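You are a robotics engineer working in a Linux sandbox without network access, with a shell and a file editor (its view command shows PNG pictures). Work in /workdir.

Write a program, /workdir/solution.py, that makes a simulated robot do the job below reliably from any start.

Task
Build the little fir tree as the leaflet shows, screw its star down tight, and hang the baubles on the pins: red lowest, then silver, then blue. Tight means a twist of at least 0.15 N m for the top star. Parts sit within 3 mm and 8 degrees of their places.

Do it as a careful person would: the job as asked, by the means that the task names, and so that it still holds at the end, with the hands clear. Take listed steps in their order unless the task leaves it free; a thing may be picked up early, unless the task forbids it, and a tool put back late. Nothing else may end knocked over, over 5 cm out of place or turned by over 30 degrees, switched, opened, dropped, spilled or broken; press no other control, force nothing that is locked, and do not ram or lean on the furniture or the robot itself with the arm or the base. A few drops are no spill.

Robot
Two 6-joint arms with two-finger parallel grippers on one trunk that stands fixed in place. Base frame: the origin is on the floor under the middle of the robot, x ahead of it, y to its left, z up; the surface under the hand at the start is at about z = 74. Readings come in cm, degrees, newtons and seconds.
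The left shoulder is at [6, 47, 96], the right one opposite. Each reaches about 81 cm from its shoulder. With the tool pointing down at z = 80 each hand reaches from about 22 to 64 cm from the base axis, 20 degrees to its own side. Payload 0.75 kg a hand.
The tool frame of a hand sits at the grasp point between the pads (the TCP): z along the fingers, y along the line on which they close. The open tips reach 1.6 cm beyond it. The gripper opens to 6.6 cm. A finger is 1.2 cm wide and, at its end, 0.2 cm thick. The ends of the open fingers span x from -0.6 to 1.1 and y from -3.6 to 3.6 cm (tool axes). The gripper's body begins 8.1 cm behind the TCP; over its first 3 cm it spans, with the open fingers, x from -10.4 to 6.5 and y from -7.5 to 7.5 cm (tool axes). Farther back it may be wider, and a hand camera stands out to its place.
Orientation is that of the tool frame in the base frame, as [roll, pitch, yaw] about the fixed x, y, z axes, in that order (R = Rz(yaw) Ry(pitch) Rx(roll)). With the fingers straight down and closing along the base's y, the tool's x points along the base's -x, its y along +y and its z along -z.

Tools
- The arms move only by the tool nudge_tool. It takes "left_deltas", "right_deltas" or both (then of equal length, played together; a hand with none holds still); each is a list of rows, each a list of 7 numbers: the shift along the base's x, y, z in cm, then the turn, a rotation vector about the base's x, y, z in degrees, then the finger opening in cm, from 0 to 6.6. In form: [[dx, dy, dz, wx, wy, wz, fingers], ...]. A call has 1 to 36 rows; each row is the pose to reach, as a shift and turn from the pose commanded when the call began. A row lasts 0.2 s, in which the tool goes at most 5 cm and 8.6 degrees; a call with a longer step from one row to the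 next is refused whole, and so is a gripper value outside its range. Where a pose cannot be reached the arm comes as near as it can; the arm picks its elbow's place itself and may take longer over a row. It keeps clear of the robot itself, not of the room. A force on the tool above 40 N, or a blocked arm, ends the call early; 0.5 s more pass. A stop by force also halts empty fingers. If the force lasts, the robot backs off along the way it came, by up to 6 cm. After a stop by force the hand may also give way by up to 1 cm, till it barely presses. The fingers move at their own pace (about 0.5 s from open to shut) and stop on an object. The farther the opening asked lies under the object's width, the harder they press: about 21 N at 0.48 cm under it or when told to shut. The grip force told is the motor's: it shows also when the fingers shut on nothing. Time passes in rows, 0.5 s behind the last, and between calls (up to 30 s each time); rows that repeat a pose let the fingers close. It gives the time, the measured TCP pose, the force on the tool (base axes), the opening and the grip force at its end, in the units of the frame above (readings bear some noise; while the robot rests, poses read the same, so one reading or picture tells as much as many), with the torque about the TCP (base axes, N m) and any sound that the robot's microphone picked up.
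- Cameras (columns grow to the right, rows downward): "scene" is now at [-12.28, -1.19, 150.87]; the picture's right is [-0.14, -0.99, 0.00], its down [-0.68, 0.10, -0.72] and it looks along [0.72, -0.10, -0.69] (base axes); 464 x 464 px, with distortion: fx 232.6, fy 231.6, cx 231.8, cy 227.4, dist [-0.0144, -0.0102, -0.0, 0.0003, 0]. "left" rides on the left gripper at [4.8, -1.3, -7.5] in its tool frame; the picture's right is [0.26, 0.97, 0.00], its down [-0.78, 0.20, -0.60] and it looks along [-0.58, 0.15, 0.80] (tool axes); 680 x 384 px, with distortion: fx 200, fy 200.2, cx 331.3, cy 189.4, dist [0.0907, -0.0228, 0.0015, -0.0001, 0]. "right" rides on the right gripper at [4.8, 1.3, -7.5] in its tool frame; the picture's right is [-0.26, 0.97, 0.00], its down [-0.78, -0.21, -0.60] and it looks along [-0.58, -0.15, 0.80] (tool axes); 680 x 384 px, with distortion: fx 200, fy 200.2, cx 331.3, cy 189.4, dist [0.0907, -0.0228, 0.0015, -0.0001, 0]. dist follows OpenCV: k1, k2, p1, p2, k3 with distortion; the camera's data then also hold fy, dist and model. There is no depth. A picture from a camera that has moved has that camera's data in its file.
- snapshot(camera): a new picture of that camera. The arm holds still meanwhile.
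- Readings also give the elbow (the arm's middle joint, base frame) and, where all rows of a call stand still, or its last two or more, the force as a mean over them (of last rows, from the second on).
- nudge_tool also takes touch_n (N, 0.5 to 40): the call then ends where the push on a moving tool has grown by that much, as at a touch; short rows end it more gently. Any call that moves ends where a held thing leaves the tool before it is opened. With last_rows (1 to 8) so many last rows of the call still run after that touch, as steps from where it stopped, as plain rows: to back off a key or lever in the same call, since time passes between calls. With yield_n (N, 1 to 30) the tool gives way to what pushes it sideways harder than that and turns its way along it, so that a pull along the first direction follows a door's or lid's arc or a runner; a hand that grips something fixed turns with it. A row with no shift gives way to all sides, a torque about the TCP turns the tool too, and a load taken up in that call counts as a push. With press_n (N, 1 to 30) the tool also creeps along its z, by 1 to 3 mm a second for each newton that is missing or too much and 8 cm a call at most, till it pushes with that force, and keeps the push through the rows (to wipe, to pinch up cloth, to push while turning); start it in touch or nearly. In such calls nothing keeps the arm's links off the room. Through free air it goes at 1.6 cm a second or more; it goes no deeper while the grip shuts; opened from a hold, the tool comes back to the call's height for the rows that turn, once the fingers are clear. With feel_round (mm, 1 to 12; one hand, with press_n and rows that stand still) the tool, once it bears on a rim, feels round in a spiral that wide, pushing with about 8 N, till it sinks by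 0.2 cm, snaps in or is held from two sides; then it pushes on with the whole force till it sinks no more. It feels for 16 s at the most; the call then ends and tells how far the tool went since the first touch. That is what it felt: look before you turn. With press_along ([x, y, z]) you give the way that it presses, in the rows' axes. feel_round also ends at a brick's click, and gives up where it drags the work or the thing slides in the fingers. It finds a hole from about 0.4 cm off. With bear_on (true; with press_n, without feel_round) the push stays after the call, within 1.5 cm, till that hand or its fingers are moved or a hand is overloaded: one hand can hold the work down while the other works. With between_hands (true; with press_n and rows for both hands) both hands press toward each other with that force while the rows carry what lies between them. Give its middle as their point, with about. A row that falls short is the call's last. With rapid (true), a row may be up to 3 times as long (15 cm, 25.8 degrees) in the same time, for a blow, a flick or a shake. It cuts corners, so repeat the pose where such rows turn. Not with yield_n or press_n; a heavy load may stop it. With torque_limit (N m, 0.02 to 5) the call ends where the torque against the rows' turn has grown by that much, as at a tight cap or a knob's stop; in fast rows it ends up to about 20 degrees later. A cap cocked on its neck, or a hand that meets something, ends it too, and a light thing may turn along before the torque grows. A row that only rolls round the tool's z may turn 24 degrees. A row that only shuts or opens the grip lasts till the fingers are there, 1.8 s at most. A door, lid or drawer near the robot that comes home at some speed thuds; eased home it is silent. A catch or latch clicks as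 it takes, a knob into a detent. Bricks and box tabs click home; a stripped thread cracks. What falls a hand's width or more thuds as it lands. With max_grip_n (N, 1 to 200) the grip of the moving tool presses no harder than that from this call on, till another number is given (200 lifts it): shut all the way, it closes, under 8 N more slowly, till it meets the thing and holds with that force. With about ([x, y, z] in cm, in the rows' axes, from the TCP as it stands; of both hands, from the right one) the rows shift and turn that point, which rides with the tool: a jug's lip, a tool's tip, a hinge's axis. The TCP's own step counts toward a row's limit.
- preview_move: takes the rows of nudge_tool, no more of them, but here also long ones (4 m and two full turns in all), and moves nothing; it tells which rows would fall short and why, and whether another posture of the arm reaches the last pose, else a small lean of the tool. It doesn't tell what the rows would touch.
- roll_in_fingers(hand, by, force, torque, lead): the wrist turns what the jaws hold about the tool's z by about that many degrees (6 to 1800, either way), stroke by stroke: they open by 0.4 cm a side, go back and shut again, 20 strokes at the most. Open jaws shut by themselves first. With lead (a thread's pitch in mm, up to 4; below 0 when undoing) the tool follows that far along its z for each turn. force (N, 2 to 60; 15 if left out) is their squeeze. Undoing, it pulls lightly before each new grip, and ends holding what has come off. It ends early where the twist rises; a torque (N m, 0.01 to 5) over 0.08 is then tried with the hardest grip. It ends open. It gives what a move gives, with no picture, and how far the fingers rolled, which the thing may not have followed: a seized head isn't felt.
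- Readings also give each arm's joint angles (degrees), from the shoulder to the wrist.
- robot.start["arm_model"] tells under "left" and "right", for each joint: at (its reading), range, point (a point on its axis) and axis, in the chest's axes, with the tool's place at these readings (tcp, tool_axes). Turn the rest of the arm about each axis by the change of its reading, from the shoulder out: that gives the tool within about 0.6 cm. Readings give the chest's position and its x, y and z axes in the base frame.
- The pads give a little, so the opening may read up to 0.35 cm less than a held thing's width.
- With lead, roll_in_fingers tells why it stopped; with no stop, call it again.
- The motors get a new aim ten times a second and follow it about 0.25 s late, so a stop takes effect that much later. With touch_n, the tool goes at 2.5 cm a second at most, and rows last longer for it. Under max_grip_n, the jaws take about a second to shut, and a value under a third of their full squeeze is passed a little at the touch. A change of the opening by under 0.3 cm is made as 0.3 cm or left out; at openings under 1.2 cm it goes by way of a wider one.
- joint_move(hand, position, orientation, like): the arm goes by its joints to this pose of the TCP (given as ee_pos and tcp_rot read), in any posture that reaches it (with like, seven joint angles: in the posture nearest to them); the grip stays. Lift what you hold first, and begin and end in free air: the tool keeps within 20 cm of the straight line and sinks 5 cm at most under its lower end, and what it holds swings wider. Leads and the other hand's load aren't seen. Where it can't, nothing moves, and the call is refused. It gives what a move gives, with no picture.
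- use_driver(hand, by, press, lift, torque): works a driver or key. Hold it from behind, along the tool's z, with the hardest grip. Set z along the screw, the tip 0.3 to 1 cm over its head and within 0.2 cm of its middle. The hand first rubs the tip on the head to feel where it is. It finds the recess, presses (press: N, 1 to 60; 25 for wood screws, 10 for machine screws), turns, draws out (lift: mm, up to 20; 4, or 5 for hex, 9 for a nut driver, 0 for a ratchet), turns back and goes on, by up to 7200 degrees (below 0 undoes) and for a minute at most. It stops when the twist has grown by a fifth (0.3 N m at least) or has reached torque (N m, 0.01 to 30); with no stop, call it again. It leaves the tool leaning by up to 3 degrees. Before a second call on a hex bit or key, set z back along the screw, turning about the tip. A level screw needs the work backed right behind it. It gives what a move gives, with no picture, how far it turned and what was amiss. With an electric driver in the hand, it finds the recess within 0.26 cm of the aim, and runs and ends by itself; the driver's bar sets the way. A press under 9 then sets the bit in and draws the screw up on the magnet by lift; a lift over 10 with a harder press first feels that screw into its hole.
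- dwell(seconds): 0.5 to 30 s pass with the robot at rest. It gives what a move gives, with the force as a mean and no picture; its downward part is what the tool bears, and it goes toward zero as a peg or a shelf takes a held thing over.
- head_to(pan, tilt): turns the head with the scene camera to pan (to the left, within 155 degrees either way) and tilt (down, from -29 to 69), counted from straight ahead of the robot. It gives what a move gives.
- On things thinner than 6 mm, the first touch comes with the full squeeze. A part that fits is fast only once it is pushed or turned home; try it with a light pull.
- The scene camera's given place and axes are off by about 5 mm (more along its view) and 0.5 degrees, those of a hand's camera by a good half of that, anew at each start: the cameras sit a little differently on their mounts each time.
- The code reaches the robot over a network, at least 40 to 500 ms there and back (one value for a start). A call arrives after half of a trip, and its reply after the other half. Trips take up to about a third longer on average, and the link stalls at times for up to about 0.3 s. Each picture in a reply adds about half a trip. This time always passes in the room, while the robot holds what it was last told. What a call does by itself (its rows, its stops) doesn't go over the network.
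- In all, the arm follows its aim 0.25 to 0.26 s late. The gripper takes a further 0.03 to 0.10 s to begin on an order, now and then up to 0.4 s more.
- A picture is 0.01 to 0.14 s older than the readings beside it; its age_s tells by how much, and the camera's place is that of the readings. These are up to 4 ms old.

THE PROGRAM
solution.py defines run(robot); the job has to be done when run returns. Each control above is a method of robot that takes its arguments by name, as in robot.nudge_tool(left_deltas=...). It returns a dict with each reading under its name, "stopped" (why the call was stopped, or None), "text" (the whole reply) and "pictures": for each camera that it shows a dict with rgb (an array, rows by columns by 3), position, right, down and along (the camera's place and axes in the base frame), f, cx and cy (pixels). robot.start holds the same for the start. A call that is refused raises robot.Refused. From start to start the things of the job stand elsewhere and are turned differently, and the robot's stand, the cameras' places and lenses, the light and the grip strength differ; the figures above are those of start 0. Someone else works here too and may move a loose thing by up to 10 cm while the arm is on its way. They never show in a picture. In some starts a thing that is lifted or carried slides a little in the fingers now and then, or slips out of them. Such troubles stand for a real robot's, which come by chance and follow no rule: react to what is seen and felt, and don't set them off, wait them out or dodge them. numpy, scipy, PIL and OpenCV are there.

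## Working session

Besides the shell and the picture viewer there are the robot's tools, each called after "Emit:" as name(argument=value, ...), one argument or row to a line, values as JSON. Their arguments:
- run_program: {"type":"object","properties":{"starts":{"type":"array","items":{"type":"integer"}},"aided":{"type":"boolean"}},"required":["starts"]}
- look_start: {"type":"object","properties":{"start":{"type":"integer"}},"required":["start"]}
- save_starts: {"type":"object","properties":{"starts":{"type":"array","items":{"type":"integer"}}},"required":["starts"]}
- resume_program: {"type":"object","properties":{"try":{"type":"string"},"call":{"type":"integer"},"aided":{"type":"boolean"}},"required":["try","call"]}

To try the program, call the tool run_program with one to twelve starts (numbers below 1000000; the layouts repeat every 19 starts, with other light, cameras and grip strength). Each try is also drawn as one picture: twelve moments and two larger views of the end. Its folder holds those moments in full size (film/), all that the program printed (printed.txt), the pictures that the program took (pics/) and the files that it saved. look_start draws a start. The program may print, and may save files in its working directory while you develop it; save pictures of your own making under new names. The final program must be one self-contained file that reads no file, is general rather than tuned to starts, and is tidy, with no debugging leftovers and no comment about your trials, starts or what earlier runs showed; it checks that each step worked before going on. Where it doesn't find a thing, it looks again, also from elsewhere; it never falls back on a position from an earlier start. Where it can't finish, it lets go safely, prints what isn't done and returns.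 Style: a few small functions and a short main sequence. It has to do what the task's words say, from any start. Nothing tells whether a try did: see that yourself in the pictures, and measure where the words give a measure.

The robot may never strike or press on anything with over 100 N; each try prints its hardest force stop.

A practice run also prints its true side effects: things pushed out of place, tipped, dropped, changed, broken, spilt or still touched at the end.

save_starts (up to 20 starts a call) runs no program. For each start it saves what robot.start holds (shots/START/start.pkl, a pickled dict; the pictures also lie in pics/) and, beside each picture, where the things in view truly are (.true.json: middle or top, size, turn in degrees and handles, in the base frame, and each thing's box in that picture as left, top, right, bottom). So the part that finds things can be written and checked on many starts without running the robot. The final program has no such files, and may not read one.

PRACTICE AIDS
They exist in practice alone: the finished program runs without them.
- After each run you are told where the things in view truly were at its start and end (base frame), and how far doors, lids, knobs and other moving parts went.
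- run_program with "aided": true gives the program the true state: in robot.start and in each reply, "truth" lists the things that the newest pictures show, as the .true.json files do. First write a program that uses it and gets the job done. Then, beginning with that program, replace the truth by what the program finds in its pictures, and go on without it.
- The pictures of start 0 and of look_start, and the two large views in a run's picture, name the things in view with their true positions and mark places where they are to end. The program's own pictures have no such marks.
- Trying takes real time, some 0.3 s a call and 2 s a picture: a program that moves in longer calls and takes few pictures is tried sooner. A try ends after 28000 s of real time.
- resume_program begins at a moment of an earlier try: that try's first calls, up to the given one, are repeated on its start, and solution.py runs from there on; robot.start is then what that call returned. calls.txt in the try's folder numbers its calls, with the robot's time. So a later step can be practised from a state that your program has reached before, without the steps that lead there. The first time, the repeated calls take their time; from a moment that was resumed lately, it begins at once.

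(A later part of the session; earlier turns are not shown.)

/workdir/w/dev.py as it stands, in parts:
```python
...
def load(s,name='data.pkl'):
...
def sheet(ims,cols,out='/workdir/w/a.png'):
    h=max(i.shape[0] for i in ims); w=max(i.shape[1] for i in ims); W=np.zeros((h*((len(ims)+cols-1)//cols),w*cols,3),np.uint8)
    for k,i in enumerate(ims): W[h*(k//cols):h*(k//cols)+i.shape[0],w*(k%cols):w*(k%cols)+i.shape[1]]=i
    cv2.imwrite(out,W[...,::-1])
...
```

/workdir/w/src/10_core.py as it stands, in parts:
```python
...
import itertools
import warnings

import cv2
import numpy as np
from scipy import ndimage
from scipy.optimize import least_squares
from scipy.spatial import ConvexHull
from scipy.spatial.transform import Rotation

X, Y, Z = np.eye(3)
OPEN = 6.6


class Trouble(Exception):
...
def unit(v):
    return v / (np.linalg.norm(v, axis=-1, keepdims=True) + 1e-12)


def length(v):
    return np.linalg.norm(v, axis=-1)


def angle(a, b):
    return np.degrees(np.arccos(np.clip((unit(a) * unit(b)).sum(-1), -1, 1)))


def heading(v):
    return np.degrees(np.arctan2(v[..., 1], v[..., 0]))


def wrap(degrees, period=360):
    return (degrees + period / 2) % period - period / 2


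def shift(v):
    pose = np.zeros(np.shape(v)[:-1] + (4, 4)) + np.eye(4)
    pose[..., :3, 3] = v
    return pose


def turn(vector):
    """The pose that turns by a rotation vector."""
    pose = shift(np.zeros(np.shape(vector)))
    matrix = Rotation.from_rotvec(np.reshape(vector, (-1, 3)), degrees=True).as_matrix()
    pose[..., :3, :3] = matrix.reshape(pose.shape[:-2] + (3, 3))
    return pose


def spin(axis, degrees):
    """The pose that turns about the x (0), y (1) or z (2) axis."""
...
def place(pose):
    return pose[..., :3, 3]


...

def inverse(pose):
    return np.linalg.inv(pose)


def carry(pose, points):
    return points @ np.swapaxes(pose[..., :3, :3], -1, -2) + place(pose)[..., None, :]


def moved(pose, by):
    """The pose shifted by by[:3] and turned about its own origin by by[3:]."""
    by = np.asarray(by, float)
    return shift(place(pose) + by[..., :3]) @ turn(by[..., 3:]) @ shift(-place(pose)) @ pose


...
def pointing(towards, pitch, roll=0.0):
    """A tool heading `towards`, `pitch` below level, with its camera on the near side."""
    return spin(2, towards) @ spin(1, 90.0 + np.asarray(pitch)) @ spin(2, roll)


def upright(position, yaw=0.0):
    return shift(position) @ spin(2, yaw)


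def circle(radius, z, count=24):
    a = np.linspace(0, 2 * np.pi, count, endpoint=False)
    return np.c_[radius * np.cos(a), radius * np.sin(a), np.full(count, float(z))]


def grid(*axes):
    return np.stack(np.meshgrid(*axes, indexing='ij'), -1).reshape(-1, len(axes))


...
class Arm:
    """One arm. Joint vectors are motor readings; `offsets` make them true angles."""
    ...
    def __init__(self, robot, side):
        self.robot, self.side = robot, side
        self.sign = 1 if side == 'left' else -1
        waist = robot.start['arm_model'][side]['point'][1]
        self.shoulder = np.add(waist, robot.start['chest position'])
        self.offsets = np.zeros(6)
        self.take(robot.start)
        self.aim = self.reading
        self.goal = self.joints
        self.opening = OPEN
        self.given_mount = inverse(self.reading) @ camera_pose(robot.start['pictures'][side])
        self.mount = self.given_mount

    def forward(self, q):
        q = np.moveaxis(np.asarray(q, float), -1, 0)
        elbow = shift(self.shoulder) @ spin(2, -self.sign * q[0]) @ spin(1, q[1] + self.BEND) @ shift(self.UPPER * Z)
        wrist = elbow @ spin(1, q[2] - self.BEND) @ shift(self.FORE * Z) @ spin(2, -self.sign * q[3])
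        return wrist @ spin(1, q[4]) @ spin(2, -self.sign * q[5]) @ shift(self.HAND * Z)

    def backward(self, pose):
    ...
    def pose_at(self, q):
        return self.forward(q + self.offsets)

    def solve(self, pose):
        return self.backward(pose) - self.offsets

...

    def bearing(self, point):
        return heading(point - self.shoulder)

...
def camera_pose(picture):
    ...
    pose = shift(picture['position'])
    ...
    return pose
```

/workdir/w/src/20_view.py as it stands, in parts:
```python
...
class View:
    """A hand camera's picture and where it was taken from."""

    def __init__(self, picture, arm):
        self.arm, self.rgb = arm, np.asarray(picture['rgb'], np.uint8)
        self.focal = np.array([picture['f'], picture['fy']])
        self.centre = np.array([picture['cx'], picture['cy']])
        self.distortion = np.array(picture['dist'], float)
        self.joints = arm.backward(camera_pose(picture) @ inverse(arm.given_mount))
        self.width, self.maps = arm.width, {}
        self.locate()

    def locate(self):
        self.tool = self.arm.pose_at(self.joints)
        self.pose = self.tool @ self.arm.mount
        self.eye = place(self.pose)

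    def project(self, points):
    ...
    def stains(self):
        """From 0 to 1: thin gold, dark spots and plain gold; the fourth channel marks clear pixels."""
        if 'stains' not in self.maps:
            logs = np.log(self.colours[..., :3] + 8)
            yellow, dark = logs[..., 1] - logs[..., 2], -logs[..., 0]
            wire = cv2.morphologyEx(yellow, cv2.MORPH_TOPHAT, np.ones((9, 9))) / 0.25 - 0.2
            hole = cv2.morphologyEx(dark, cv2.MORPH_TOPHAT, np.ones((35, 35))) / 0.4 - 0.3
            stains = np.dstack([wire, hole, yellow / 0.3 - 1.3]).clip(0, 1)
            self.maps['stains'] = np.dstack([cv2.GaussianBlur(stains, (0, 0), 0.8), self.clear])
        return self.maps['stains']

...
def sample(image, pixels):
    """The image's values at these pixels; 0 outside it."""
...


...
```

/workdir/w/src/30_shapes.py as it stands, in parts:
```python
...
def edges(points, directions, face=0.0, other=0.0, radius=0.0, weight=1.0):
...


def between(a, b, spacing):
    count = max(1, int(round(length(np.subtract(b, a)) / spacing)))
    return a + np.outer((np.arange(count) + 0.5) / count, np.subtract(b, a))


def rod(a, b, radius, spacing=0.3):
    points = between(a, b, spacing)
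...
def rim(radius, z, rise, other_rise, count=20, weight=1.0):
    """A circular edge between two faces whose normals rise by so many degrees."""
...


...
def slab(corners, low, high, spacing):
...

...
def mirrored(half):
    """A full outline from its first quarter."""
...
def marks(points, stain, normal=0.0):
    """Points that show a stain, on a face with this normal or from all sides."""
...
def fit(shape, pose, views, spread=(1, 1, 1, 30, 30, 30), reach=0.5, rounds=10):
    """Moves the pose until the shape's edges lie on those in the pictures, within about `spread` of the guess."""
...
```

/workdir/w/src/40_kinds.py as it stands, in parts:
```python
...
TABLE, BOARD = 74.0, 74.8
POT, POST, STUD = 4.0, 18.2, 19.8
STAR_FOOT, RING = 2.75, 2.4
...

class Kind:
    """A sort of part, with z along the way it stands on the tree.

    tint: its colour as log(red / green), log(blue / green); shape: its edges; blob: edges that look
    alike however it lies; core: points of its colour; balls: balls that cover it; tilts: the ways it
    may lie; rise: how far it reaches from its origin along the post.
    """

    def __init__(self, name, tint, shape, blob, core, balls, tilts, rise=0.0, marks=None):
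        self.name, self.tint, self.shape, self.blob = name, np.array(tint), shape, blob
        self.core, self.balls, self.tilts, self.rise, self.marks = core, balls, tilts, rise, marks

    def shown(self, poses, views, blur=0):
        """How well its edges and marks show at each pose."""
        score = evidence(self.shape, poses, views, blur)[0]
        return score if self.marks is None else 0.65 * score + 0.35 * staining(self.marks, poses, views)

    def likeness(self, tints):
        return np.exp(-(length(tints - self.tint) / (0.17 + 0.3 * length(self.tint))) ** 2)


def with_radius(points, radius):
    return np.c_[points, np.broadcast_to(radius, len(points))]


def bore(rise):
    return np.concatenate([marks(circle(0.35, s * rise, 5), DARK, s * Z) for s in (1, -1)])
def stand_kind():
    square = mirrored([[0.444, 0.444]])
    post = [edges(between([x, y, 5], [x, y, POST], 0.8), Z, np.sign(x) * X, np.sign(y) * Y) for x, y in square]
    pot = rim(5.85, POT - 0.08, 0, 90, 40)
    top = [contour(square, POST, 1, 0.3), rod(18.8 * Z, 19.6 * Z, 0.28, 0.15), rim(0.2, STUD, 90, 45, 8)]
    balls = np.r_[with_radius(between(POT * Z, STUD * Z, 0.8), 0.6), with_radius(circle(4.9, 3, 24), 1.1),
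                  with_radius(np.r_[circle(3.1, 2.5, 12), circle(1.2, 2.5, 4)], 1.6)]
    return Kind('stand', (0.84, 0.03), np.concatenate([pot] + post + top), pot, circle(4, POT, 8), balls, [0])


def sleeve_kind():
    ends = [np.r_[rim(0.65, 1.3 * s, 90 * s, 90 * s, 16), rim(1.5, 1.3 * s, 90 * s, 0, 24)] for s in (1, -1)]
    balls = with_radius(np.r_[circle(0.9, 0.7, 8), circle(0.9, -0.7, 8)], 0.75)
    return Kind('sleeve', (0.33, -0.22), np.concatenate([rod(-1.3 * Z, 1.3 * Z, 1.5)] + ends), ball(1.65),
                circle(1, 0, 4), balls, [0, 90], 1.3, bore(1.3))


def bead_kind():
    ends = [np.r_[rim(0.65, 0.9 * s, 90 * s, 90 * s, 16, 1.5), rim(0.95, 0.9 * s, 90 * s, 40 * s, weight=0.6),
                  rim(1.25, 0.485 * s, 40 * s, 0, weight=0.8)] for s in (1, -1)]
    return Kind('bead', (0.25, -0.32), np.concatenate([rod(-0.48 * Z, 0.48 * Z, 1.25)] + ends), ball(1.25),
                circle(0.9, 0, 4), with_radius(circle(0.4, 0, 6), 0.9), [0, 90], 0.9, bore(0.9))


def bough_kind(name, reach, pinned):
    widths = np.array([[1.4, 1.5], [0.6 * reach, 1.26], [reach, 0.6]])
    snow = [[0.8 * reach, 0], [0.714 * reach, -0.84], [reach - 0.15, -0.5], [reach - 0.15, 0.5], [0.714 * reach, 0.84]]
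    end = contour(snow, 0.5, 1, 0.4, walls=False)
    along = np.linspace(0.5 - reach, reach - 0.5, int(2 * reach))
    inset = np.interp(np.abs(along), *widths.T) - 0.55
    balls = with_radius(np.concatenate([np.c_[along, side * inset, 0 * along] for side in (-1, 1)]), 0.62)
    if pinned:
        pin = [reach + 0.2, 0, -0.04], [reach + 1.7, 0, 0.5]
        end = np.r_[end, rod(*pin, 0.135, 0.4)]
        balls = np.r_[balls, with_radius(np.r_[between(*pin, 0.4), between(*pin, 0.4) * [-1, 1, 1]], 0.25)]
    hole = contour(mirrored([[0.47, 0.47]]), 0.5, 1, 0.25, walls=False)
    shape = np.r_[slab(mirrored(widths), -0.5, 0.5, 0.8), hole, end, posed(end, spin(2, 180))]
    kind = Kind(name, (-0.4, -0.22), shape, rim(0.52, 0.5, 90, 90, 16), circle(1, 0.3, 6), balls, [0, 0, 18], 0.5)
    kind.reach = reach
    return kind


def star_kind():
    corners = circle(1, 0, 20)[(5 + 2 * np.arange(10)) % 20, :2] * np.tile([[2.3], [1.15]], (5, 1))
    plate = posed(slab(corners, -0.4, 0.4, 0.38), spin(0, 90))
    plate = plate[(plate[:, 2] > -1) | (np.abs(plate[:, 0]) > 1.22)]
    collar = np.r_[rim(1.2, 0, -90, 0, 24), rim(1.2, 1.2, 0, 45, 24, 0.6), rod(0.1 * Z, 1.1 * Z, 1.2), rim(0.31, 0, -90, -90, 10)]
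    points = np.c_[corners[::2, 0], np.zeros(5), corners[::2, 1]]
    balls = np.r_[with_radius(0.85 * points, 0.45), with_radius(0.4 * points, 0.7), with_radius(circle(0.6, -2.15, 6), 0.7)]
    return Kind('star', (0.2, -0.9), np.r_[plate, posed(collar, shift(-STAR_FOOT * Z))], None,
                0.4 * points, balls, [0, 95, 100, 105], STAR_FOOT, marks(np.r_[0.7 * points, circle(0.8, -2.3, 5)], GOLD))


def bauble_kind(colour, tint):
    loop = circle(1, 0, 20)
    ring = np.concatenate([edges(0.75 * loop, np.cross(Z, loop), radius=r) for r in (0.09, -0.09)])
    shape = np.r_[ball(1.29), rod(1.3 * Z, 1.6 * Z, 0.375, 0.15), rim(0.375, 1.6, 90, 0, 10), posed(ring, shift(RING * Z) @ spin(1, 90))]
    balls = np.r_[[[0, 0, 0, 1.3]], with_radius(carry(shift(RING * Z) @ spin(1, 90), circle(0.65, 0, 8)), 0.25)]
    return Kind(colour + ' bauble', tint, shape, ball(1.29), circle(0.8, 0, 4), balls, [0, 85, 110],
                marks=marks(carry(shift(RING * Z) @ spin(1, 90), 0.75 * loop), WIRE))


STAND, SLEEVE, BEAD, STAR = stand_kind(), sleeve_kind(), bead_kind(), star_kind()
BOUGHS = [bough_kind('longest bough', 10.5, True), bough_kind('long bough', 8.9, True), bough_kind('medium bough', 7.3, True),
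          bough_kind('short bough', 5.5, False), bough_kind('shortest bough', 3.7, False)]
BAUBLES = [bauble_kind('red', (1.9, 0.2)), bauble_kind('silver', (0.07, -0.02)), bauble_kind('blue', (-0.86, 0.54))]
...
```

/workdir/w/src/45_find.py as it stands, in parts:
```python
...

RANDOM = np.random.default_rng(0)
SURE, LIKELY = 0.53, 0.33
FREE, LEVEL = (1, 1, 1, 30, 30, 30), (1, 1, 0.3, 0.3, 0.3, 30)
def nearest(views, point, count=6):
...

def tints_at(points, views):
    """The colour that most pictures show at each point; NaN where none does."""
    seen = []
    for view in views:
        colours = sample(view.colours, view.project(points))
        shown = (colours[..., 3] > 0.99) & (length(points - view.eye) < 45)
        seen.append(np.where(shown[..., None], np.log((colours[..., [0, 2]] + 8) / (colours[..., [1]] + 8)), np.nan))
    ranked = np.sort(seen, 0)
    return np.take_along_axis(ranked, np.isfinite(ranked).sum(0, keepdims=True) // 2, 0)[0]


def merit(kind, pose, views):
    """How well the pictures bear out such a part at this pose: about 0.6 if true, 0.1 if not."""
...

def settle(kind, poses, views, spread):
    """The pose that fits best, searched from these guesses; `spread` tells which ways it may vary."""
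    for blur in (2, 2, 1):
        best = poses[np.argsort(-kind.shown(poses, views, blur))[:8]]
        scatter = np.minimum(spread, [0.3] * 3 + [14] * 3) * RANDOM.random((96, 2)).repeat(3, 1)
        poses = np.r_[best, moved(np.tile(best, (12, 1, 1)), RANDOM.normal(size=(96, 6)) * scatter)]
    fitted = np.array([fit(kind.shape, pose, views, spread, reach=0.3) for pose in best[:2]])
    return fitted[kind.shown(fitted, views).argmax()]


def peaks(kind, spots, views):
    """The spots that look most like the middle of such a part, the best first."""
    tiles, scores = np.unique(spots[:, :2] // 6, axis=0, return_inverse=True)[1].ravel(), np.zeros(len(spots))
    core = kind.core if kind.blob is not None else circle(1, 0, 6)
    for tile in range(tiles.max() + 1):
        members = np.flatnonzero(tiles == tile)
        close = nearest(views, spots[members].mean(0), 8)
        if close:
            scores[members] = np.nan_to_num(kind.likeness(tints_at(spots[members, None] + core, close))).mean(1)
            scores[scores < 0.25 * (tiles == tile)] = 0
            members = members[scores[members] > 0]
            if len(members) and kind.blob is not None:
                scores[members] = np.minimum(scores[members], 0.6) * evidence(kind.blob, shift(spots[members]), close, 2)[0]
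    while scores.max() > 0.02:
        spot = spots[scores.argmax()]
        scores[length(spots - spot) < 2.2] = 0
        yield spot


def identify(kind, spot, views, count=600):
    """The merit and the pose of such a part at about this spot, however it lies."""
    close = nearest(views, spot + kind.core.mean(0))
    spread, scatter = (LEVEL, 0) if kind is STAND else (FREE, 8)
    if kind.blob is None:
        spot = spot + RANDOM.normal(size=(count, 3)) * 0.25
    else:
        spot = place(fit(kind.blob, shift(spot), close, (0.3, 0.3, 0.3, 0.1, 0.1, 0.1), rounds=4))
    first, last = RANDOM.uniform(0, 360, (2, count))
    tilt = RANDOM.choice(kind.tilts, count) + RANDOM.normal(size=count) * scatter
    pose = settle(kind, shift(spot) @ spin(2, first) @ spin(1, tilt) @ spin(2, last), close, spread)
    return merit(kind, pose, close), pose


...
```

View /workdir/w/a.png

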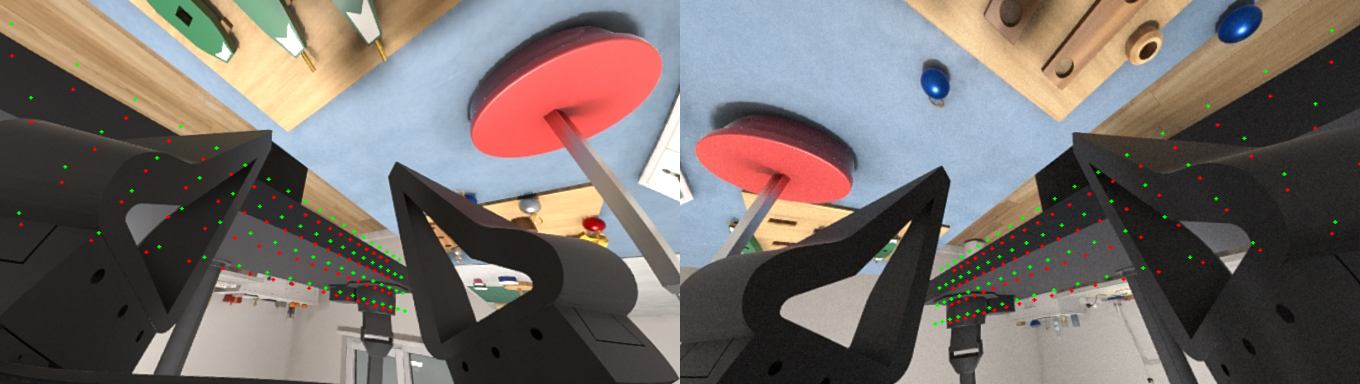

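```bash
cd /workdir && python - <<'E'
p='w/src/10_core.py'; s=open(p).read()
s=s.replace("""        self.offsets = np.zeros(6)
""","""        self.offsets, self.level = np.zeros(6), np.eye(4)
""")
s=s.replace("return self.forward(q + self.offsets)","return self.level @ self.forward(q + self.offsets)")
s=s.replace("return self.backward(pose) - self.offsets","return self.backward(inverse(self.level) @ pose) - self.offsets")
s=s.replace('''    def bearing(self, point):''','''    def links(self, poses):
        """Balls that cover the forearm and the outer half of the upper arm."""
        q = self.solve(poses)
        elbow = place(shift(self.shoulder) @ spin(2, -self.sign * q[..., 0]) @ spin(1, q[..., 1] + self.BEND) @ shift(self.UPPER * Z))
        wrist = place(poses) - self.HAND * poses[..., :3, 2]
        points = [elbow + t * (wrist - elbow) for t in np.linspace(0, 1, 7)] + [elbow + t * (self.shoulder - elbow) for t in (0.2, 0.4)]
        return with_radius(np.stack(points, -2), 4.0)

    def bearing(self, point):''')
s=s.replace('''def grid(*axes):''','''def with_radius(points, radius):
    return np.concatenate([points, np.broadcast_to(radius, points.shape[:-1])[..., None]], -1)


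def grid(*axes):''')
s=s.replace('''def inverse(pose):
    return np.linalg.inv(pose)
''','''def inverse(pose):
    back = np.zeros_like(pose) + np.eye(4)
    back[..., :3, :3] = np.swapaxes(pose[..., :3, :3], -1, -2)
    back[..., :3, 3] = -np.einsum('...ij,...i->...j', pose[..., :3, :3], place(pose))
    return back
''')
s=s.replace("OPEN = 6.6\n","OPEN = 6.6\nRANDOM = np.random.default_rng(0)\n")
open(p,'w').write(s)

p='w/src/40_kinds.py'; s=open(p).read()
s=s.replace('''def with_radius(points, radius):
    return np.c_[points, np.broadcast_to(radius, len(points))]


''','')
open(p,'w').write(s)
E
cat > w/src/15_room.py <<'E'


# ------------------------------------------------------------------ solids

class Hull:
    """A convex solid."""

    def __init__(self, corners):
        self.hull = ConvexHull(corners)
        self.planes = np.unique(self.hull.equations.round(3), axis=0).astype(np.float32)

    def gap(self, points):
        flat = np.float32(points).reshape(-1, 3)
        return (self.planes[:, :3] @ flat.T + self.planes[:, 3:]).max(0).reshape(points.shape[:-1])

    def crossed(self, eye, rays, margin):
        """Which rays from the eye pass through it."""
        rates = rays @ self.planes[:, :3].T
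        ranges = (margin - self.planes[:, :3] @ eye - self.planes[:, 3]) / (rates + 1e-9)
        return np.where(rates < 0, ranges, 0).max(-1) < np.where(rates >= 0, ranges, np.inf).min(-1)

    def wire(self, spacing):
        """Its corners, and points along its edges."""
        hull, points = self.hull, [self.hull.points[self.hull.vertices]]
        for face, others in enumerate(hull.neighbors):
            for corner, other in enumerate(others):
                if other > face and angle(hull.equations[face, :3], hull.equations[other, :3]) > 25:
                    points.append(between(*hull.points[np.delete(hull.simplices[face], corner)], spacing))
        return np.concatenate(points)


def block(xs, ys, zs, pose=np.eye(4)):
    return Hull(carry(pose, grid(xs, ys, zs)))


FINGER = Hull(np.r_[grid([-0.15, 0.8], [0, 0.2], [1.6]), grid([-2, 2.05], [0.25, 2.15], [-3]),
                    grid([-2.8, 2.7], [0.35, 2.7], [-5]), grid([-2.2, 2.2], [0.2, 3.3], [-8.1])])
BODY = [block([-3.7, 3.1], [-7.5, 7.5], [-10, -8.1]),
        Hull(np.r_[grid([-10.4], [-2.3, 2.3], [-9.6]), grid([-11.6, 1.2], [-2.4, 2.4], [-13.3, -12])]),
        block([3, 6.5], [-2.5, 2.5], [-9, -6.5]),
        block([-4, 3], [-3, 3], [-23, -10])]
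FINGER_WIRE, BODY_WIRE = FINGER.wire(1.0), np.concatenate([hull.wire(4.0) for hull in BODY])


def hand_points(opening):
    finger = FINGER_WIRE + opening / 2 * Y
    return np.r_[finger, finger * [1, -1, 1], BODY_WIRE]


def hand_gap(poses, opening, balls):
    """How far a hand at each of these poses stays from the balls (x, y, z, radius)."""
    local = carry(inverse(poses), balls[..., :3])
    local[..., 1] = np.abs(local[..., 1])
    gaps = [hull.gap(local) for hull in BODY] + [FINGER.gap(local - opening / 2 * Y)]
    return (np.min(gaps, 0) - balls[..., 3]).min(-1, initial=99)


def ball_gap(balls, others):
    spans = cdist(balls[..., :3].reshape(-1, 3), others[:, :3]) - others[:, 3]
    return (spans.min(-1, initial=99).reshape(balls.shape[:-1]) - balls[..., 3]).min(-1)


def carry_balls(poses, balls):
    return with_radius(carry(poses, balls[:, :3]), balls[:, 3])
E
python - <<'E'
p='/workdir/w/src/30_shapes.py'; s=open(p).read()
b='''def between(a, b, spacing):
    count = max(1, int(round(length(np.subtract(b, a)) / spacing)))
    return a + np.outer((np.arange(count) + 0.5) / count, np.subtract(b, a))


'''
s=s.replace(b,''); open(p,'w').write(s)
p='/workdir/w/src/10_core.py'; s=open(p).read()
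s=s.replace('def circle(',b+'def circle(').replace("from scipy import ndimage\nfrom scipy.optimize import least_squares\nfrom scipy.spatial import ConvexHull\n","from scipy.spatial import ConvexHull\nfrom scipy.spatial.distance import cdist\n")
open(p,'w').write(s)

p='/workdir/w/src/20_view.py'; s=open(p).read()
s=s.replace('''    """A hand camera's picture and where it was taken from."""

    def __init__(self, picture, arm):
        self.arm, self.rgb = arm, np.asarray(picture['rgb'], np.uint8)
''','''    """A picture and where it was taken from; `arm` is given for a hand camera."""

    def __init__(self, picture, arm=None):
        self.arm, self.rgb, self.maps = arm, np.asarray(picture['rgb'], np.uint8), {}
''').replace('''        self.joints = arm.backward(camera_pose(picture) @ inverse(arm.given_mount))
        self.width, self.maps = arm.width, {}
        self.locate()

    def locate(self):
        self.tool = self.arm.pose_at(self.joints)
        self.pose = self.tool @ self.arm.mount
        self.eye = place(self.pose)
''','''        self.pose = camera_pose(picture)
        if arm:
            self.joints, self.width = arm.backward(self.pose @ inverse(arm.given_mount)), arm.width
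            self.locate()
        else:
            self.maps['clear'] = np.ones(self.rgb.shape[:2], np.uint8)

    def locate(self):
        self.pose = self.arm.pose_at(self.joints) @ self.arm.mount

    @property
    def eye(self):
        return place(self.pose)
''').replace("np.ones((9, 9))) / 0.25 - 0.2","np.ones((9, 9))) / 0.16 - 0.25")
open(p,'w').write(s)

p='/workdir/w/src/40_kinds.py'; s=open(p).read()
a=s.index('class Kind:'); b=s.index('    def shown(')
s=s[:a]+'''@dataclass(eq=False)
class Grip:
    """A way to take a part: across `anchor`, from any side or from its two ends, within these angles."""
    width: float
    anchor: float = 0.0
    ends_only: bool = False
    pitches: tuple = (0, 360)
    rolls: tuple = (0, 0)
    depths: tuple = (0.3, 1.25)

    @property
    def opening(self):
        return self.width + 1.3

    def grasps(self, u):
        """Tool poses in the part's frame, from rows of four numbers between 0 and 1."""
        side = 180 * np.floor(2 * u[:, 0]) if self.ends_only else 360 * u[:, 0]
        pitch, roll, depth = (np.interp(u[:, k + 1], [0, 1], span) for k, span in enumerate((self.pitches, self.rolls, self.depths)))
        return shift(self.anchor * Z) @ pointing(side, pitch, roll) @ shift(-0.28 * X - depth[:, None] * Z)


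@dataclass(eq=False)
class Kind:
    """A sort of part, with z along the way it stands on the tree."""
    name: str
    tint: tuple                 # its colour as log(red / green), log(blue / green)
    shape: np.ndarray           # its edges
    blob: np.ndarray            # edges that look alike however it lies
    core: np.ndarray            # points that show its colour
    balls: np.ndarray           # balls that cover it
    tilts: tuple                # the ways it may lie
    heights: tuple              # how high its origin may lie above the floor
    grip: Grip
    rise: float = 0.0           # how far it reaches below its origin when upright
    marks: np.ndarray = None
    reach: float = 0.0          # a bough's half length

'''+s[b:]
a=s.index("    return Kind('stand'"); b=s.index('def sleeve_kind')
s=s[:a]+'''    return Kind('stand', (0.84, 0.03), np.concatenate([pot] + post + top), pot, circle(4, POT, 8), balls, (0,), (0,),
                Grip(0.89, anchor=7.0, ends_only=True, pitches=(35, 50), depths=(0, 0.3)))


'''+s[b:]
s=s.replace("[0, 90], 1.3, bore(1.3))","(0, 90), (1.4, 1.9), Grip(3.0), 1.3, bore(1.3))")
s=s.replace("[0, 90], 0.9, bore(0.9))","(0, 90), (0.9, 1.3, 1.7), Grip(2.5), 0.9, bore(0.9))")
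s=s.replace('''    kind = Kind(name, (-0.4, -0.22), shape, rim(0.52, 0.5, 90, 90, 16), circle(1, 0.3, 6), balls, [0, 0, 18], 0.5)
    kind.reach = reach
    return kind
''','''    return Kind(name, (-0.4, -0.22), shape, rim(0.52, 0.5, 90, 90, 16), circle(1, 0.3, 6), balls, (0, 0, 18), (0.5, 0.9, 1.3, 1.7, 2.1),
                Grip(3.0, ends_only=True, pitches=(30, 150), depths=(0.7, 1.3)), 0.5, reach=reach)
''')
s=s.replace("[0, 95, 100, 105], STAR_FOOT, marks(","(0, 95, 100, 105), (0.7, 1.2, 1.7), Grip(2.7, anchor=-2.15), STAR_FOOT,\n                marks(")
s=s.replace("balls, [0, 85, 110],\n                marks=marks(","balls, (0, 85, 110), (1.3, 1.7, 2.1),\n                Grip(2.6, rolls=(0, 360)), 1.3, marks(")
open(p,'w').write(s)
p='/workdir/w/src/10_core.py'; s=open(p).read()
s=s.replace("import warnings\n","import warnings\nfrom dataclasses import dataclass\n"); open(p,'w').write(s)

p='/workdir/w/src/45_find.py'; s=open(p).read()
s=s.replace("RANDOM = np.random.default_rng(0)\n","")
s=s.replace("def tints_at(points, views):","def tints_at(points, views, within=45):").replace("(length(points - view.eye) < 45)","(length(points - view.eye) < within)")
s=s[:s.index('def identify')]+'''def identify(kind, spot, views, count=800):
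    """The merit and the pose of such a part at about this spot, however it lies."""
    close = nearest(views, spot + kind.core.mean(0))
    if not close:
        return 0.0, shift(spot)
    spread, scatter = (LEVEL, 0) if kind is STAND else (FREE, 8)
    if kind in BAUBLES or kind is STAND:
        spot = place(fit(kind.blob, shift(spot), close, (0.3, 0.3, 0.1, 0.1, 0.1, 0.1), reach=0.35, rounds=4))
    else:
        spot = spot + RANDOM.normal(size=(count, 3)) * 0.22
    first, last = RANDOM.uniform(0, 360, (2, count))
    tilt = RANDOM.choice(kind.tilts, count) + RANDOM.normal(size=count) * scatter
    pose = settle(kind, shift(spot) @ spin(2, first) @ spin(1, tilt) @ spin(2, last), close, spread)
    return merit(kind, pose, close), pose


def look_alikes(kind):
    return next((family for family in (BOUGHS, [BEAD, SLEEVE]) if kind in family), [kind])


def census(kinds, floor, views, taken=()):
    """Looks for these parts above the floor points, away from the places taken. Returns (kind, pose) of those found."""
    wanted, taken, guesses, found = list(kinds), list(taken), [], []

    def free(point):
        return all(length(point - other) > 1.8 for other in taken)

    def accept(least):
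        for score, pose, kind in sorted(guesses, key=lambda guess: -guess[0]):
            if score > least and kind in wanted and free(place(pose)):
                wanted.remove(kind)
                taken.append(place(pose))
                found.append((kind, pose, score))

    for kind in dict.fromkeys(kinds):
        spots = np.concatenate([floor + height * Z for height in kind.heights])
        for spot in itertools.islice(filter(free, peaks(kind, spots, views)), kinds.count(kind) + 6):
            if kind not in wanted:
                break
            guesses.append(max(((*identify(other, spot, views), other) for other in look_alikes(kind)), key=lambda guess: guess[0]))
            accept(SURE)
    accept(LIKELY)
    return found
'''
open(p,'w').write(s)
E
cat > w/src/50_world.py <<'E'


# ---------------------------------------------------------------- the room

class Part:
    """A thing of the job. Its `seat` is its pose on its `base`: the stand, an arm, or None for the room."""

    def __init__(self, kind, pose):
        self.kind, self.base, self.seat = kind, None, pose

    @property
    def pose(self):
        return self.base.pose @ self.seat if self.base else self.seat

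    def put(self, pose, base=None):
        self.base, self.seat = base, inverse(base.pose) @ pose if base else pose

    @property
    def balls(self):
        return carry_balls(self.pose, self.kind.balls)


class Room:
    """The arms and all that is known of what lies around them."""

    def __init__(self, robot):
        self.robot, self.arms = robot, [Arm(robot, 'left'), Arm(robot, 'right')]
        self.parts, self.stand, self.steps, self.front = [], None, [], 24.0
        self.solids = [block([0, 120], [-90, 90], [0, TABLE]), block([-30, 14], [-60, 60], [0, 88])]

    def other(self, arm):
        return self.arms[arm is self.arms[0]]

    def on(self, base):
        return [part for part in self.parts if part.base is base and part is not self.stand]

    def floor(self, points):
        """The points of the table, the boards or the racks that lie under these."""
        points = points * [1, 1, 0] + TABLE * Z
        for step in self.steps:
            top = step.hull.max_bound[2]
            points[step.gap(points * [1, 1, 0] + (TABLE + 0.1) * Z) < 0, 2] = top
        return points

    def floor_near(self, point, span):
        points = grid(np.arange(self.front - 1, 78, 0.5), np.arange(-56, 56, 0.5), [0])
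        return self.floor(points[length((points - point)[:, :2]) < span])

    def obstacles(self, arm=None, skip=()):
        """Balls for the parts and, for an arm that is to move, for the other arm."""
        balls = [np.zeros((0, 4))] + [part.balls for part in self.parts if part not in skip and (part.base or 0) is not arm]
        if arm:
            other = self.other(arm)
            balls += [other.links(other.pose), with_radius(carry(other.pose, hand_points(other.width)), 0.2)]
        return np.concatenate(balls)

    def clearance(self, balls, obstacles):
        solids = [(solid.gap(balls[..., :3]) - balls[..., 3]).min(-1) for solid in self.solids + self.steps]
        return np.min(solids + [ball_gap(balls, obstacles)], 0)

    def gap(self, arm, poses, opening, obstacles):
        """How far the arm stays from everything with its tool at each of these poses."""
        points = carry(poses, hand_points(opening))
        low, high = points.min((0, 1)) - 5, points.max((0, 1)) + 5
        close = obstacles[((obstacles[:, :3] > low) & (obstacles[:, :3] < high)).all(1)]
        gaps = [solid.gap(points).min(-1) for solid in self.solids + self.steps]
        return np.min(gaps + [hand_gap(poses, opening, close), self.clearance(arm.links(poses), obstacles)], 0)


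def match_rectangle(mask, points, half, side=0):
    """Where a rectangle of this half size fills the mask best, with nothing before or beside it."""
    offsets, options = grid(np.arange(-30, 30.1, 0.5), np.arange(-30, 30.1, 0.5), [0]), []
    for yaw in range(-24, 25, 2):
        local = offsets @ spin(2, yaw)[:3, :3]
        outside = (np.abs(local[:, :2]) - half).max(1)
        kernel = np.where(outside < 0, 1.0, -1.0 * ((outside < 2) & (local[:, 0] < half[0])))
        score = cv2.filter2D(np.float32(mask), -1, kernel.reshape(121, 121), borderType=cv2.BORDER_CONSTANT).ravel()
        score[points[:, 1] * side < 0] = 0
        options.append((score.max(), upright(points[score.argmax()], yaw)))
    return max(options, key=lambda option: option[0])[1]


def map_furniture(room, views):
    """Finds the table's front edge, the boards and the leaflet, and levels the arms' frame on the boards."""
    xs = np.arange(18, 82, 0.5)
    points = grid(xs, np.arange(-58, 58, 0.5), [BOARD])
    red, blue = tints_at(points, views).T.reshape(2, len(xs), -1)
    edge = np.argmax((red - blue < -0.1).mean(1) > 0.3)
    red[:edge + 1] = np.nan
    wood, paper = (red - blue > 0.2) & (red < 0.5), (np.hypot(red, blue) < 0.13) & (xs > 50)[:, None]
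    outline_, boards = slab(mirrored([[15, 13]]), -0.8, 0, 1.5), []
    for side in (1, -1):
        pose = match_rectangle(wood, points, (15, 13), side)
        boards.append(fit(outline_, pose, nearest(views, place(pose), 10), reach=1.0))
    across, middle = unit(place(boards[0]) - place(boards[1])), np.mean(place(np.array(boards)), 0)
    up = unit(np.cross(np.cross(across, boards[0][:3, 2] + boards[1][:3, 2]), across))
    level = shift([*middle[:2], BOARD]) @ turn(np.degrees(np.cross(up, Z))) @ shift(-middle)
    for arm in room.arms:
        arm.level = level
    for view in views:
        view.locate()
    boards = [upright([*place(board)[:2], BOARD], heading(board[:3, 0])) for board in boards]
    room.front = xs[edge]
    room.steps = [block([-15, 15], [-13, 13], [-5, 0], board) for board in boards]
    room.steps += [block([x - 1.5, x + 1.5], [-6, 10], [-5, 0.8], boards[1]) for x in (-10, -3.5)]
    leaflet = match_rectangle(paper, points, (2.5, 21)) @ shift(-3 * X)
    room.solids.append(Hull(carry(leaflet, np.r_[grid([0, 25], [-22, 22], [-5, 0]), grid([4, 25], [-22, 22], [28])])))
    return leaflet
E
cat > w/t2.py <<'E'
exec(open('/workdir/w/dev.py').read())
RG=pickle.load(open('w/rigid.pkl','rb'))
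for s in map(int,sys.argv[1:]):
    D,arms,views=load(s); views=[v for v in views if v.tag in('survey','post')]; t0=time.time()
    room=Room(arms[0].robot); room.arms=arms; lf=map_furniture(room,views); Lv=arms[0].level
    TR=[(t['name'],carry(Lv@RG[s],np.array([t['centre']]))[0],t['tilt'],t['yaw']) for t in D['truth']]
    fl=room.floor_near(0*X,999)
    F=census([STAND],fl,views)+census(BOUGHS,fl[fl[:,1]>0],views)+census([STAR]+BAUBLES*2+[BEAD]*4+[SLEEVE],fl[fl[:,1]<15],views)
    o=[]
    for k,T,e in F:
        c=place(T)+(T[:3,2] if 'bauble' in k.name else 0); t=min(TR,key=lambda t:length((t[1]-c)[:2])); d=length((t[1]-c)[:2]); a=angle(T[:3,2],Z); 
        ok=d<.5 and k.name.split()[0] in t[0].split() and (abs(a-t[2])<8 or k in(BEAD,SLEEVE) and abs(180-a-t[2])<8)
        o.append(f'{k.name[:3]}{e*100:.0f}'+('' if ok or k is STAR else f'[{t[0][:9]} {d:.1f} {t[2]}/{a:.0f}]'))
        if k is STAND: o.append('yaw%.1f'%wrap(heading((inverse(Lv@RG[s])@T)[:3,0])-t[3],90))
    print(s,len(F),f'{time.time()-t0:.0f}s',place(Lv@RG[s]@shift([45,0,74]))[2].round(2),(Lv@RG[s])[:2,2]*57,*o,flush=True); pickle.dump(dict(F=[(k.name,T) for k,T,e in F],lf=lf,level=Lv,front=room.front,steps=room.steps,solids=room.solids),open(f'w/found{s}.pkl','wb'))
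E
export OMP_NUM_THREADS=1 OPENBLAS_NUM_THREADS=1; (python w/t2.py 0 1 2 3 4 5 6 7 8 9 > w/o1.txt &  python w/t2.py 10 11 12 13 14 15 16 17 18 > w/o2.txt; wait); cat w/o1.txt w/o2.txt
```

```text
0 18 37s 74.08 [0.05 0.09] sta61 yaw-0.5 lon69 sho64 sho68 med64 lon64 sta72 red64 blu64 bea76 bea76 bea72 sle68 bea70 sil50 red50 sil48 blu45
1 18 35s 74.07 [-0.1   0.15] sta58 yaw-0.7 sho73 sho72 lon69 lon71 med68 sta76 sil60 blu54[spacer be 5.9 0/1] bea77 bea74 bea69 bea72 sle81 sil52 blu52 red51 red51
2 18 42s 74.04 [-0.08 -0.01] sta64 yaw-0.1 sho76 sho72 lon67 lon71 med72 sta73 red55 red63 sil56 blu64 blu57 bea81 bea78 bea61 bea55[trunk sle 0.7 22/69] sil48 sle42[trunk sle 7.1 22/67]
3 18 34s 74.1 [ 0.13 -0.01] sta60 yaw-0.1 lon68 sho72 sho72 med69 lon71 sta69 red57 red57 sil54 blu61 bea80 bea72 bea73 bea77 sle78 sil52 blu52[blue ring 5.5 0/0]
4 18 35s 74.03 [-0.25  0.04] sta62 yaw0.7 sho75 lon67 lon73 sho72 med69 sta70 red59 red57 sil56 blu53 blu58 bea76 bea77 bea64 bea59 sle84 sil43
5 18 34s 74.08 [-0.05  0.13] sta61 yaw-1.4 sho72 lon67 sho73 lon73 med72 sta70 red65 red55 sil53 blu59 blu55 bea75 bea70 bea74 bea72 sle76 sil45
6 18 36s 74.05 [0.07 0.02] sta59 yaw-0.5 lon67 sho72 med66 sho72 lon70 sta69 red56 blu61 bea82 bea76 bea78 bea77 sle84 red52 sil51 sil45 blu43[blue ring 9.7 0/113]
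7 18 35s 74.1 [-0.36  0.06] sta56 yaw-1.3 sho68 sho70 lon62 lon64 med66 sta68 red54 sil55 bea80 bea62 bea74 bea75 sle83 blu52 red52 blu47 sil45
8 18 35s 74.06 [0.22 0.24] sta57 yaw0.5 lon63 sho67 med66 lon63 sho68 sta66 red55 bea80 bea78 bea74 bea72 sle83 blu52 blu51[silver ri 5.5 0/1] red49 sil47 sil44
9 17 33s 74.1 [-0.06  0.06] sta57 yaw3.1 sho70 med66 lon66 lon71 sho73 sta70 red60 red57 blu59 bea76 bea74 bea73 sle53[silver ri 0.4 0/21] bea73 blu49 sil43
10 18 36s 74.09 [-0.03  0.06] sta58 yaw-0.7 sho69 lon63 med62 lon64 sho63 sta73 red58 red55 blu56 blu58[silver ri 4.7 0/1] bea81 bea69 sle54[trunk sle 0.3 25/93] bea73 bea72 sil49 sil48
11 18 34s 74.1 [0.25 0.1 ] sta54 yaw-1.6 sho60 lon58 sho58 lon54 med59 sta70 red55 blu64[blue ring 8.0 0/1] blu57 bea81 bea76 bea73 bea69 sle76 red51 sil48 sil48
12 18 32s 74.07 [-0.08  0.07] sta56 yaw4.2 med66 sho68 lon62 sho67 lon65 sta70 red55 red60 blu64 blu59[red ring  8.7 0/0] bea73 bea72 bea73 bea72 sle82 sil48 sil46
13 18 32s 74.07 [ 0.04 -0.02] sta62 yaw2.3 lon66 med67 sho68 sho70 lon67 sta68 red64 red63 sil54 sil59 blu58[blue ring 0.2 111/101] bea75 bea75 bea71 bea73 sle74 blu45[spacer be 7.8 0/99]
14 18 34s 74.08 [-0.01 -0.02] sta59 yaw-0.3 sho74 lon68 sho69 med66 lon67 sta74 red64 blu57[silver ri 7.9 108/1] blu54 bea78 bea76 bea74 bea77 sle81 sil48 red48 sil46
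15 17 37s 74.07 [0.01 0.05] sta59 yaw0.0 sho71 sho68 med69 lon71 lon65 sta67 red62 red58 bea77 bea76 bea75 bea73 sle80 sil52 sil51 blu48
16 18 35s 74.05 [ 0.02 -0.11] sta60 yaw-0.7 lon67 med70 sho72 sho76 lon72 sta64 red59 blu54 bea79 bea76 bea72 sle76 bea71 blu52[spacer be 10.7 0/106] sil46 red45 sil41
17 17 35s 74.07 [-0.17 -0.01] sho71 lon66 sho73 lon69 med64 sta70 red60 sil56 sil57 blu61 blu60[spacer be 9.0 180/1] bea78 bea80 bea75 bea79 sle81 red53
18 18 38s 74.02 [-0.34  0.08] sta60 yaw1.2 sho69 sho71 med68 lon68 lon66 sta66 red59 blu54[silver ri 5.4 0/1] bea59 bea62 bea73 sle81 sil48 blu47 bea47[silver ri 2.9 2/114] sil45 red40
```

```bash
cd /workdir && python - <<'E'
p='/workdir/w/src/45_find.py'; s=open(p).read()
a=s.index('def settle'); b=s.index('def peaks')
s=s[:a]+'''def settle(kind, poses, views, spread):
    """The pose that fits best, searched from these guesses; `spread` tells which ways it may vary."""
    for blur in (2, 1):
        best = poses[np.argsort(-kind.shown(poses, views, blur))[:6]]
        scatter = np.minimum(spread, [0.3] * 3 + [14] * 3) * RANDOM.random((72, 2)).repeat(3, 1)
        poses = np.r_[best, moved(np.tile(best, (12, 1, 1)), RANDOM.normal(size=(72, 6)) * scatter)]
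    return fit(kind.shape, poses[kind.shown(poses, views, 1).argmax()], views, spread, reach=0.3)


'''+s[b:]
a=s.index('def identify'); b=s.index('def look_alikes')
s=s[:a]+'''def identify(kind, spot, views, count=300):
    """The merit and the pose of such a part at about this spot, however it lies."""
    close, guesses = nearest(views, spot + kind.core.mean(0)), [(0.0, shift(spot))]
    spread, scatter = (LEVEL, 0) if kind is STAND else (FREE, 9)
    for tilt in kind.tilts if close else ():
        if kind in BAUBLES or kind is STAND:
            start = fit(kind.blob, shift(spot), close, (0.3, 0.3, 0.1, 0.1, 0.1, 0.1), reach=0.35, rounds=4)
        else:
            start = shift(spot + RANDOM.normal(size=(count, 3)) * 0.22)
        first, last = RANDOM.uniform(0, 360, (2, count))
        pose = settle(kind, start @ spin(2, first) @ spin(1, RANDOM.normal(tilt, scatter, count)) @ spin(2, last), close, spread)
        guesses.append((merit(kind, pose, close), pose))
    return max(guesses, key=lambda guess: guess[0])


'''+s[b:]
s=s.replace("SURE, LIKELY = 0.53, 0.33","SURE, LIKELY = 0.58, 0.36")
open(p,'w').write(s)
p='/workdir/w/src/40_kinds.py'; s=open(p).read()
s=s.replace("(0, 90), (1.4","(0, 30, 90), (1.4").replace("(0, 90), (0.9","(0, 45, 90), (0.9").replace("(0, 0, 18)","(0, 18)").replace("(0, 95, 100, 105)","(0, 95, 105)").replace("(0, 85, 110)","(0, 80, 112)")
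open(p,'w').write(s)
p='/workdir/w/src/50_world.py'; s=open(p).read()
s=s.replace("slab(mirrored([[15, 13]]), -0.8, 0, 1.5)","slab(mirrored([[14.95, 12.97]]), -0.78, -0.06, 1.5)")
open(p,'w').write(s)
E
cat > w/t3.py <<'E'
exec(open('/workdir/w/dev.py').read())
RG=pickle.load(open('w/rigid.pkl','rb')); ims=[]
for s in (2,9,18,15):
    D,arms,views=load(s); views=[v for v in views if v.tag in('survey','post')]; G=pickle.load(open(f'w/found{s}.pkl','rb'))
    xs=np.arange(76,20,-.12); ys=np.arange(12,-58,-.12); P=grid(xs,ys,[75.5]).reshape(len(xs),len(ys),3); L=[]
    for v in views:
        c=sample(v.colours,v.project(P)); d=P-v.eye; ok=(c[...,3]>.99)&(length(d)<35)&(-d[...,2]/length(d)>.45); L.append(np.where(ok[...,None],c[...,:3],np.nan))
    im=np.nan_to_num(np.nanmedian(L,0)).astype(np.uint8).copy()
    for n,T in G['F']: cv2.putText(im,n[:3],(int((12-T[1,3])/.12)+10,int((76-T[0,3])/.12)),0,.45,(255,255,0))
    ims.append(im); print(s,[(t['name'][:9],t['centre'],t['tilt']) for t in D['truth'] if t['centre'][1]<0])
sheet(ims,2)
E
python w/t3.py
```

```text
2 [('trunk sle', [57.8, -18.1, 75.8], 22), ('spacer be', [45.3, -26.8, 75.7], 0), ('spacer be', [44.8, -43.0, 75.7], 0), ('spacer be', [38.4, -25.4, 75.7], 0), ('spacer be', [60.5, -44.4, 75.3], 90), ('red ring ', [31.8, -26.7, 77.1], 0), ('red ring ', [49.2, -13.9, 75.0], 108), ('silver ri', [64.1, -37.6, 74.9], 112), ('silver ri', [41.9, -18.8, 77.1], 0), ('blue ring', [30.1, -31.6, 77.1], 0), ('blue ring', [33.0, -39.3, 77.1], 0)]
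9 [('trunk sle', [44.0, -12.1, 76.1], 0), ('spacer be', [45.2, -32.6, 75.7], 0), ('spacer be', [49.9, -30.0, 75.7], 0), ('spacer be', [61.0, -35.6, 75.7], 0), ('spacer be', [53.1, -12.7, 75.7], 0), ('red ring ', [56.4, -24.3, 77.1], 0), ('red ring ', [35.0, -21.9, 77.1], 0), ('silver ri', [61.6, -19.5, 77.1], 0), ('silver ri', [29.5, -35.4, 74.7], 123), ('blue ring', [70.6, -35.7, 74.9], 112), ('blue ring', [54.1, -37.7, 77.1], 0)]
18 [('trunk sle', [56.9, -15.5, 75.5], 90), ('spacer be', [51.3, -28.4, 75.7], 0), ('spacer be', [34.0, -15.9, 75.2], 90), ('spacer be', [49.7, -16.4, 75.3], 54), ('spacer be', [60.5, -31.8, 75.2], 90), ('red ring ', [46.3, -32.8, 76.1], 91), ('red ring ', [29.1, -37.0, 77.1], 0), ('silver ri', [35.7, -41.2, 77.1], 0), ('silver ri', [39.2, -19.8, 77.1], 2), ('blue ring', [51.1, -40.8, 77.1], 0)]
15 [('trunk sle', [49.6, -26.7, 76.1], 0), ('spacer be', [30.2, -27.7, 75.7], 0), ('spacer be', [44.3, -28.2, 75.7], 0), ('spacer be', [40.7, -41.4, 75.7], 0), ('spacer be', [43.8, -34.1, 75.7], 0), ('red ring ', [58.4, -30.1, 77.1], 0), ('red ring ', [51.6, -38.5, 77.1], 0), ('silver ri', [35.6, -38.6, 77.1], 0), ('silver ri', [50.8, -18.3, 77.1], 0), ('blue ring', [43.1, -13.1, 74.9], 110)]
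```

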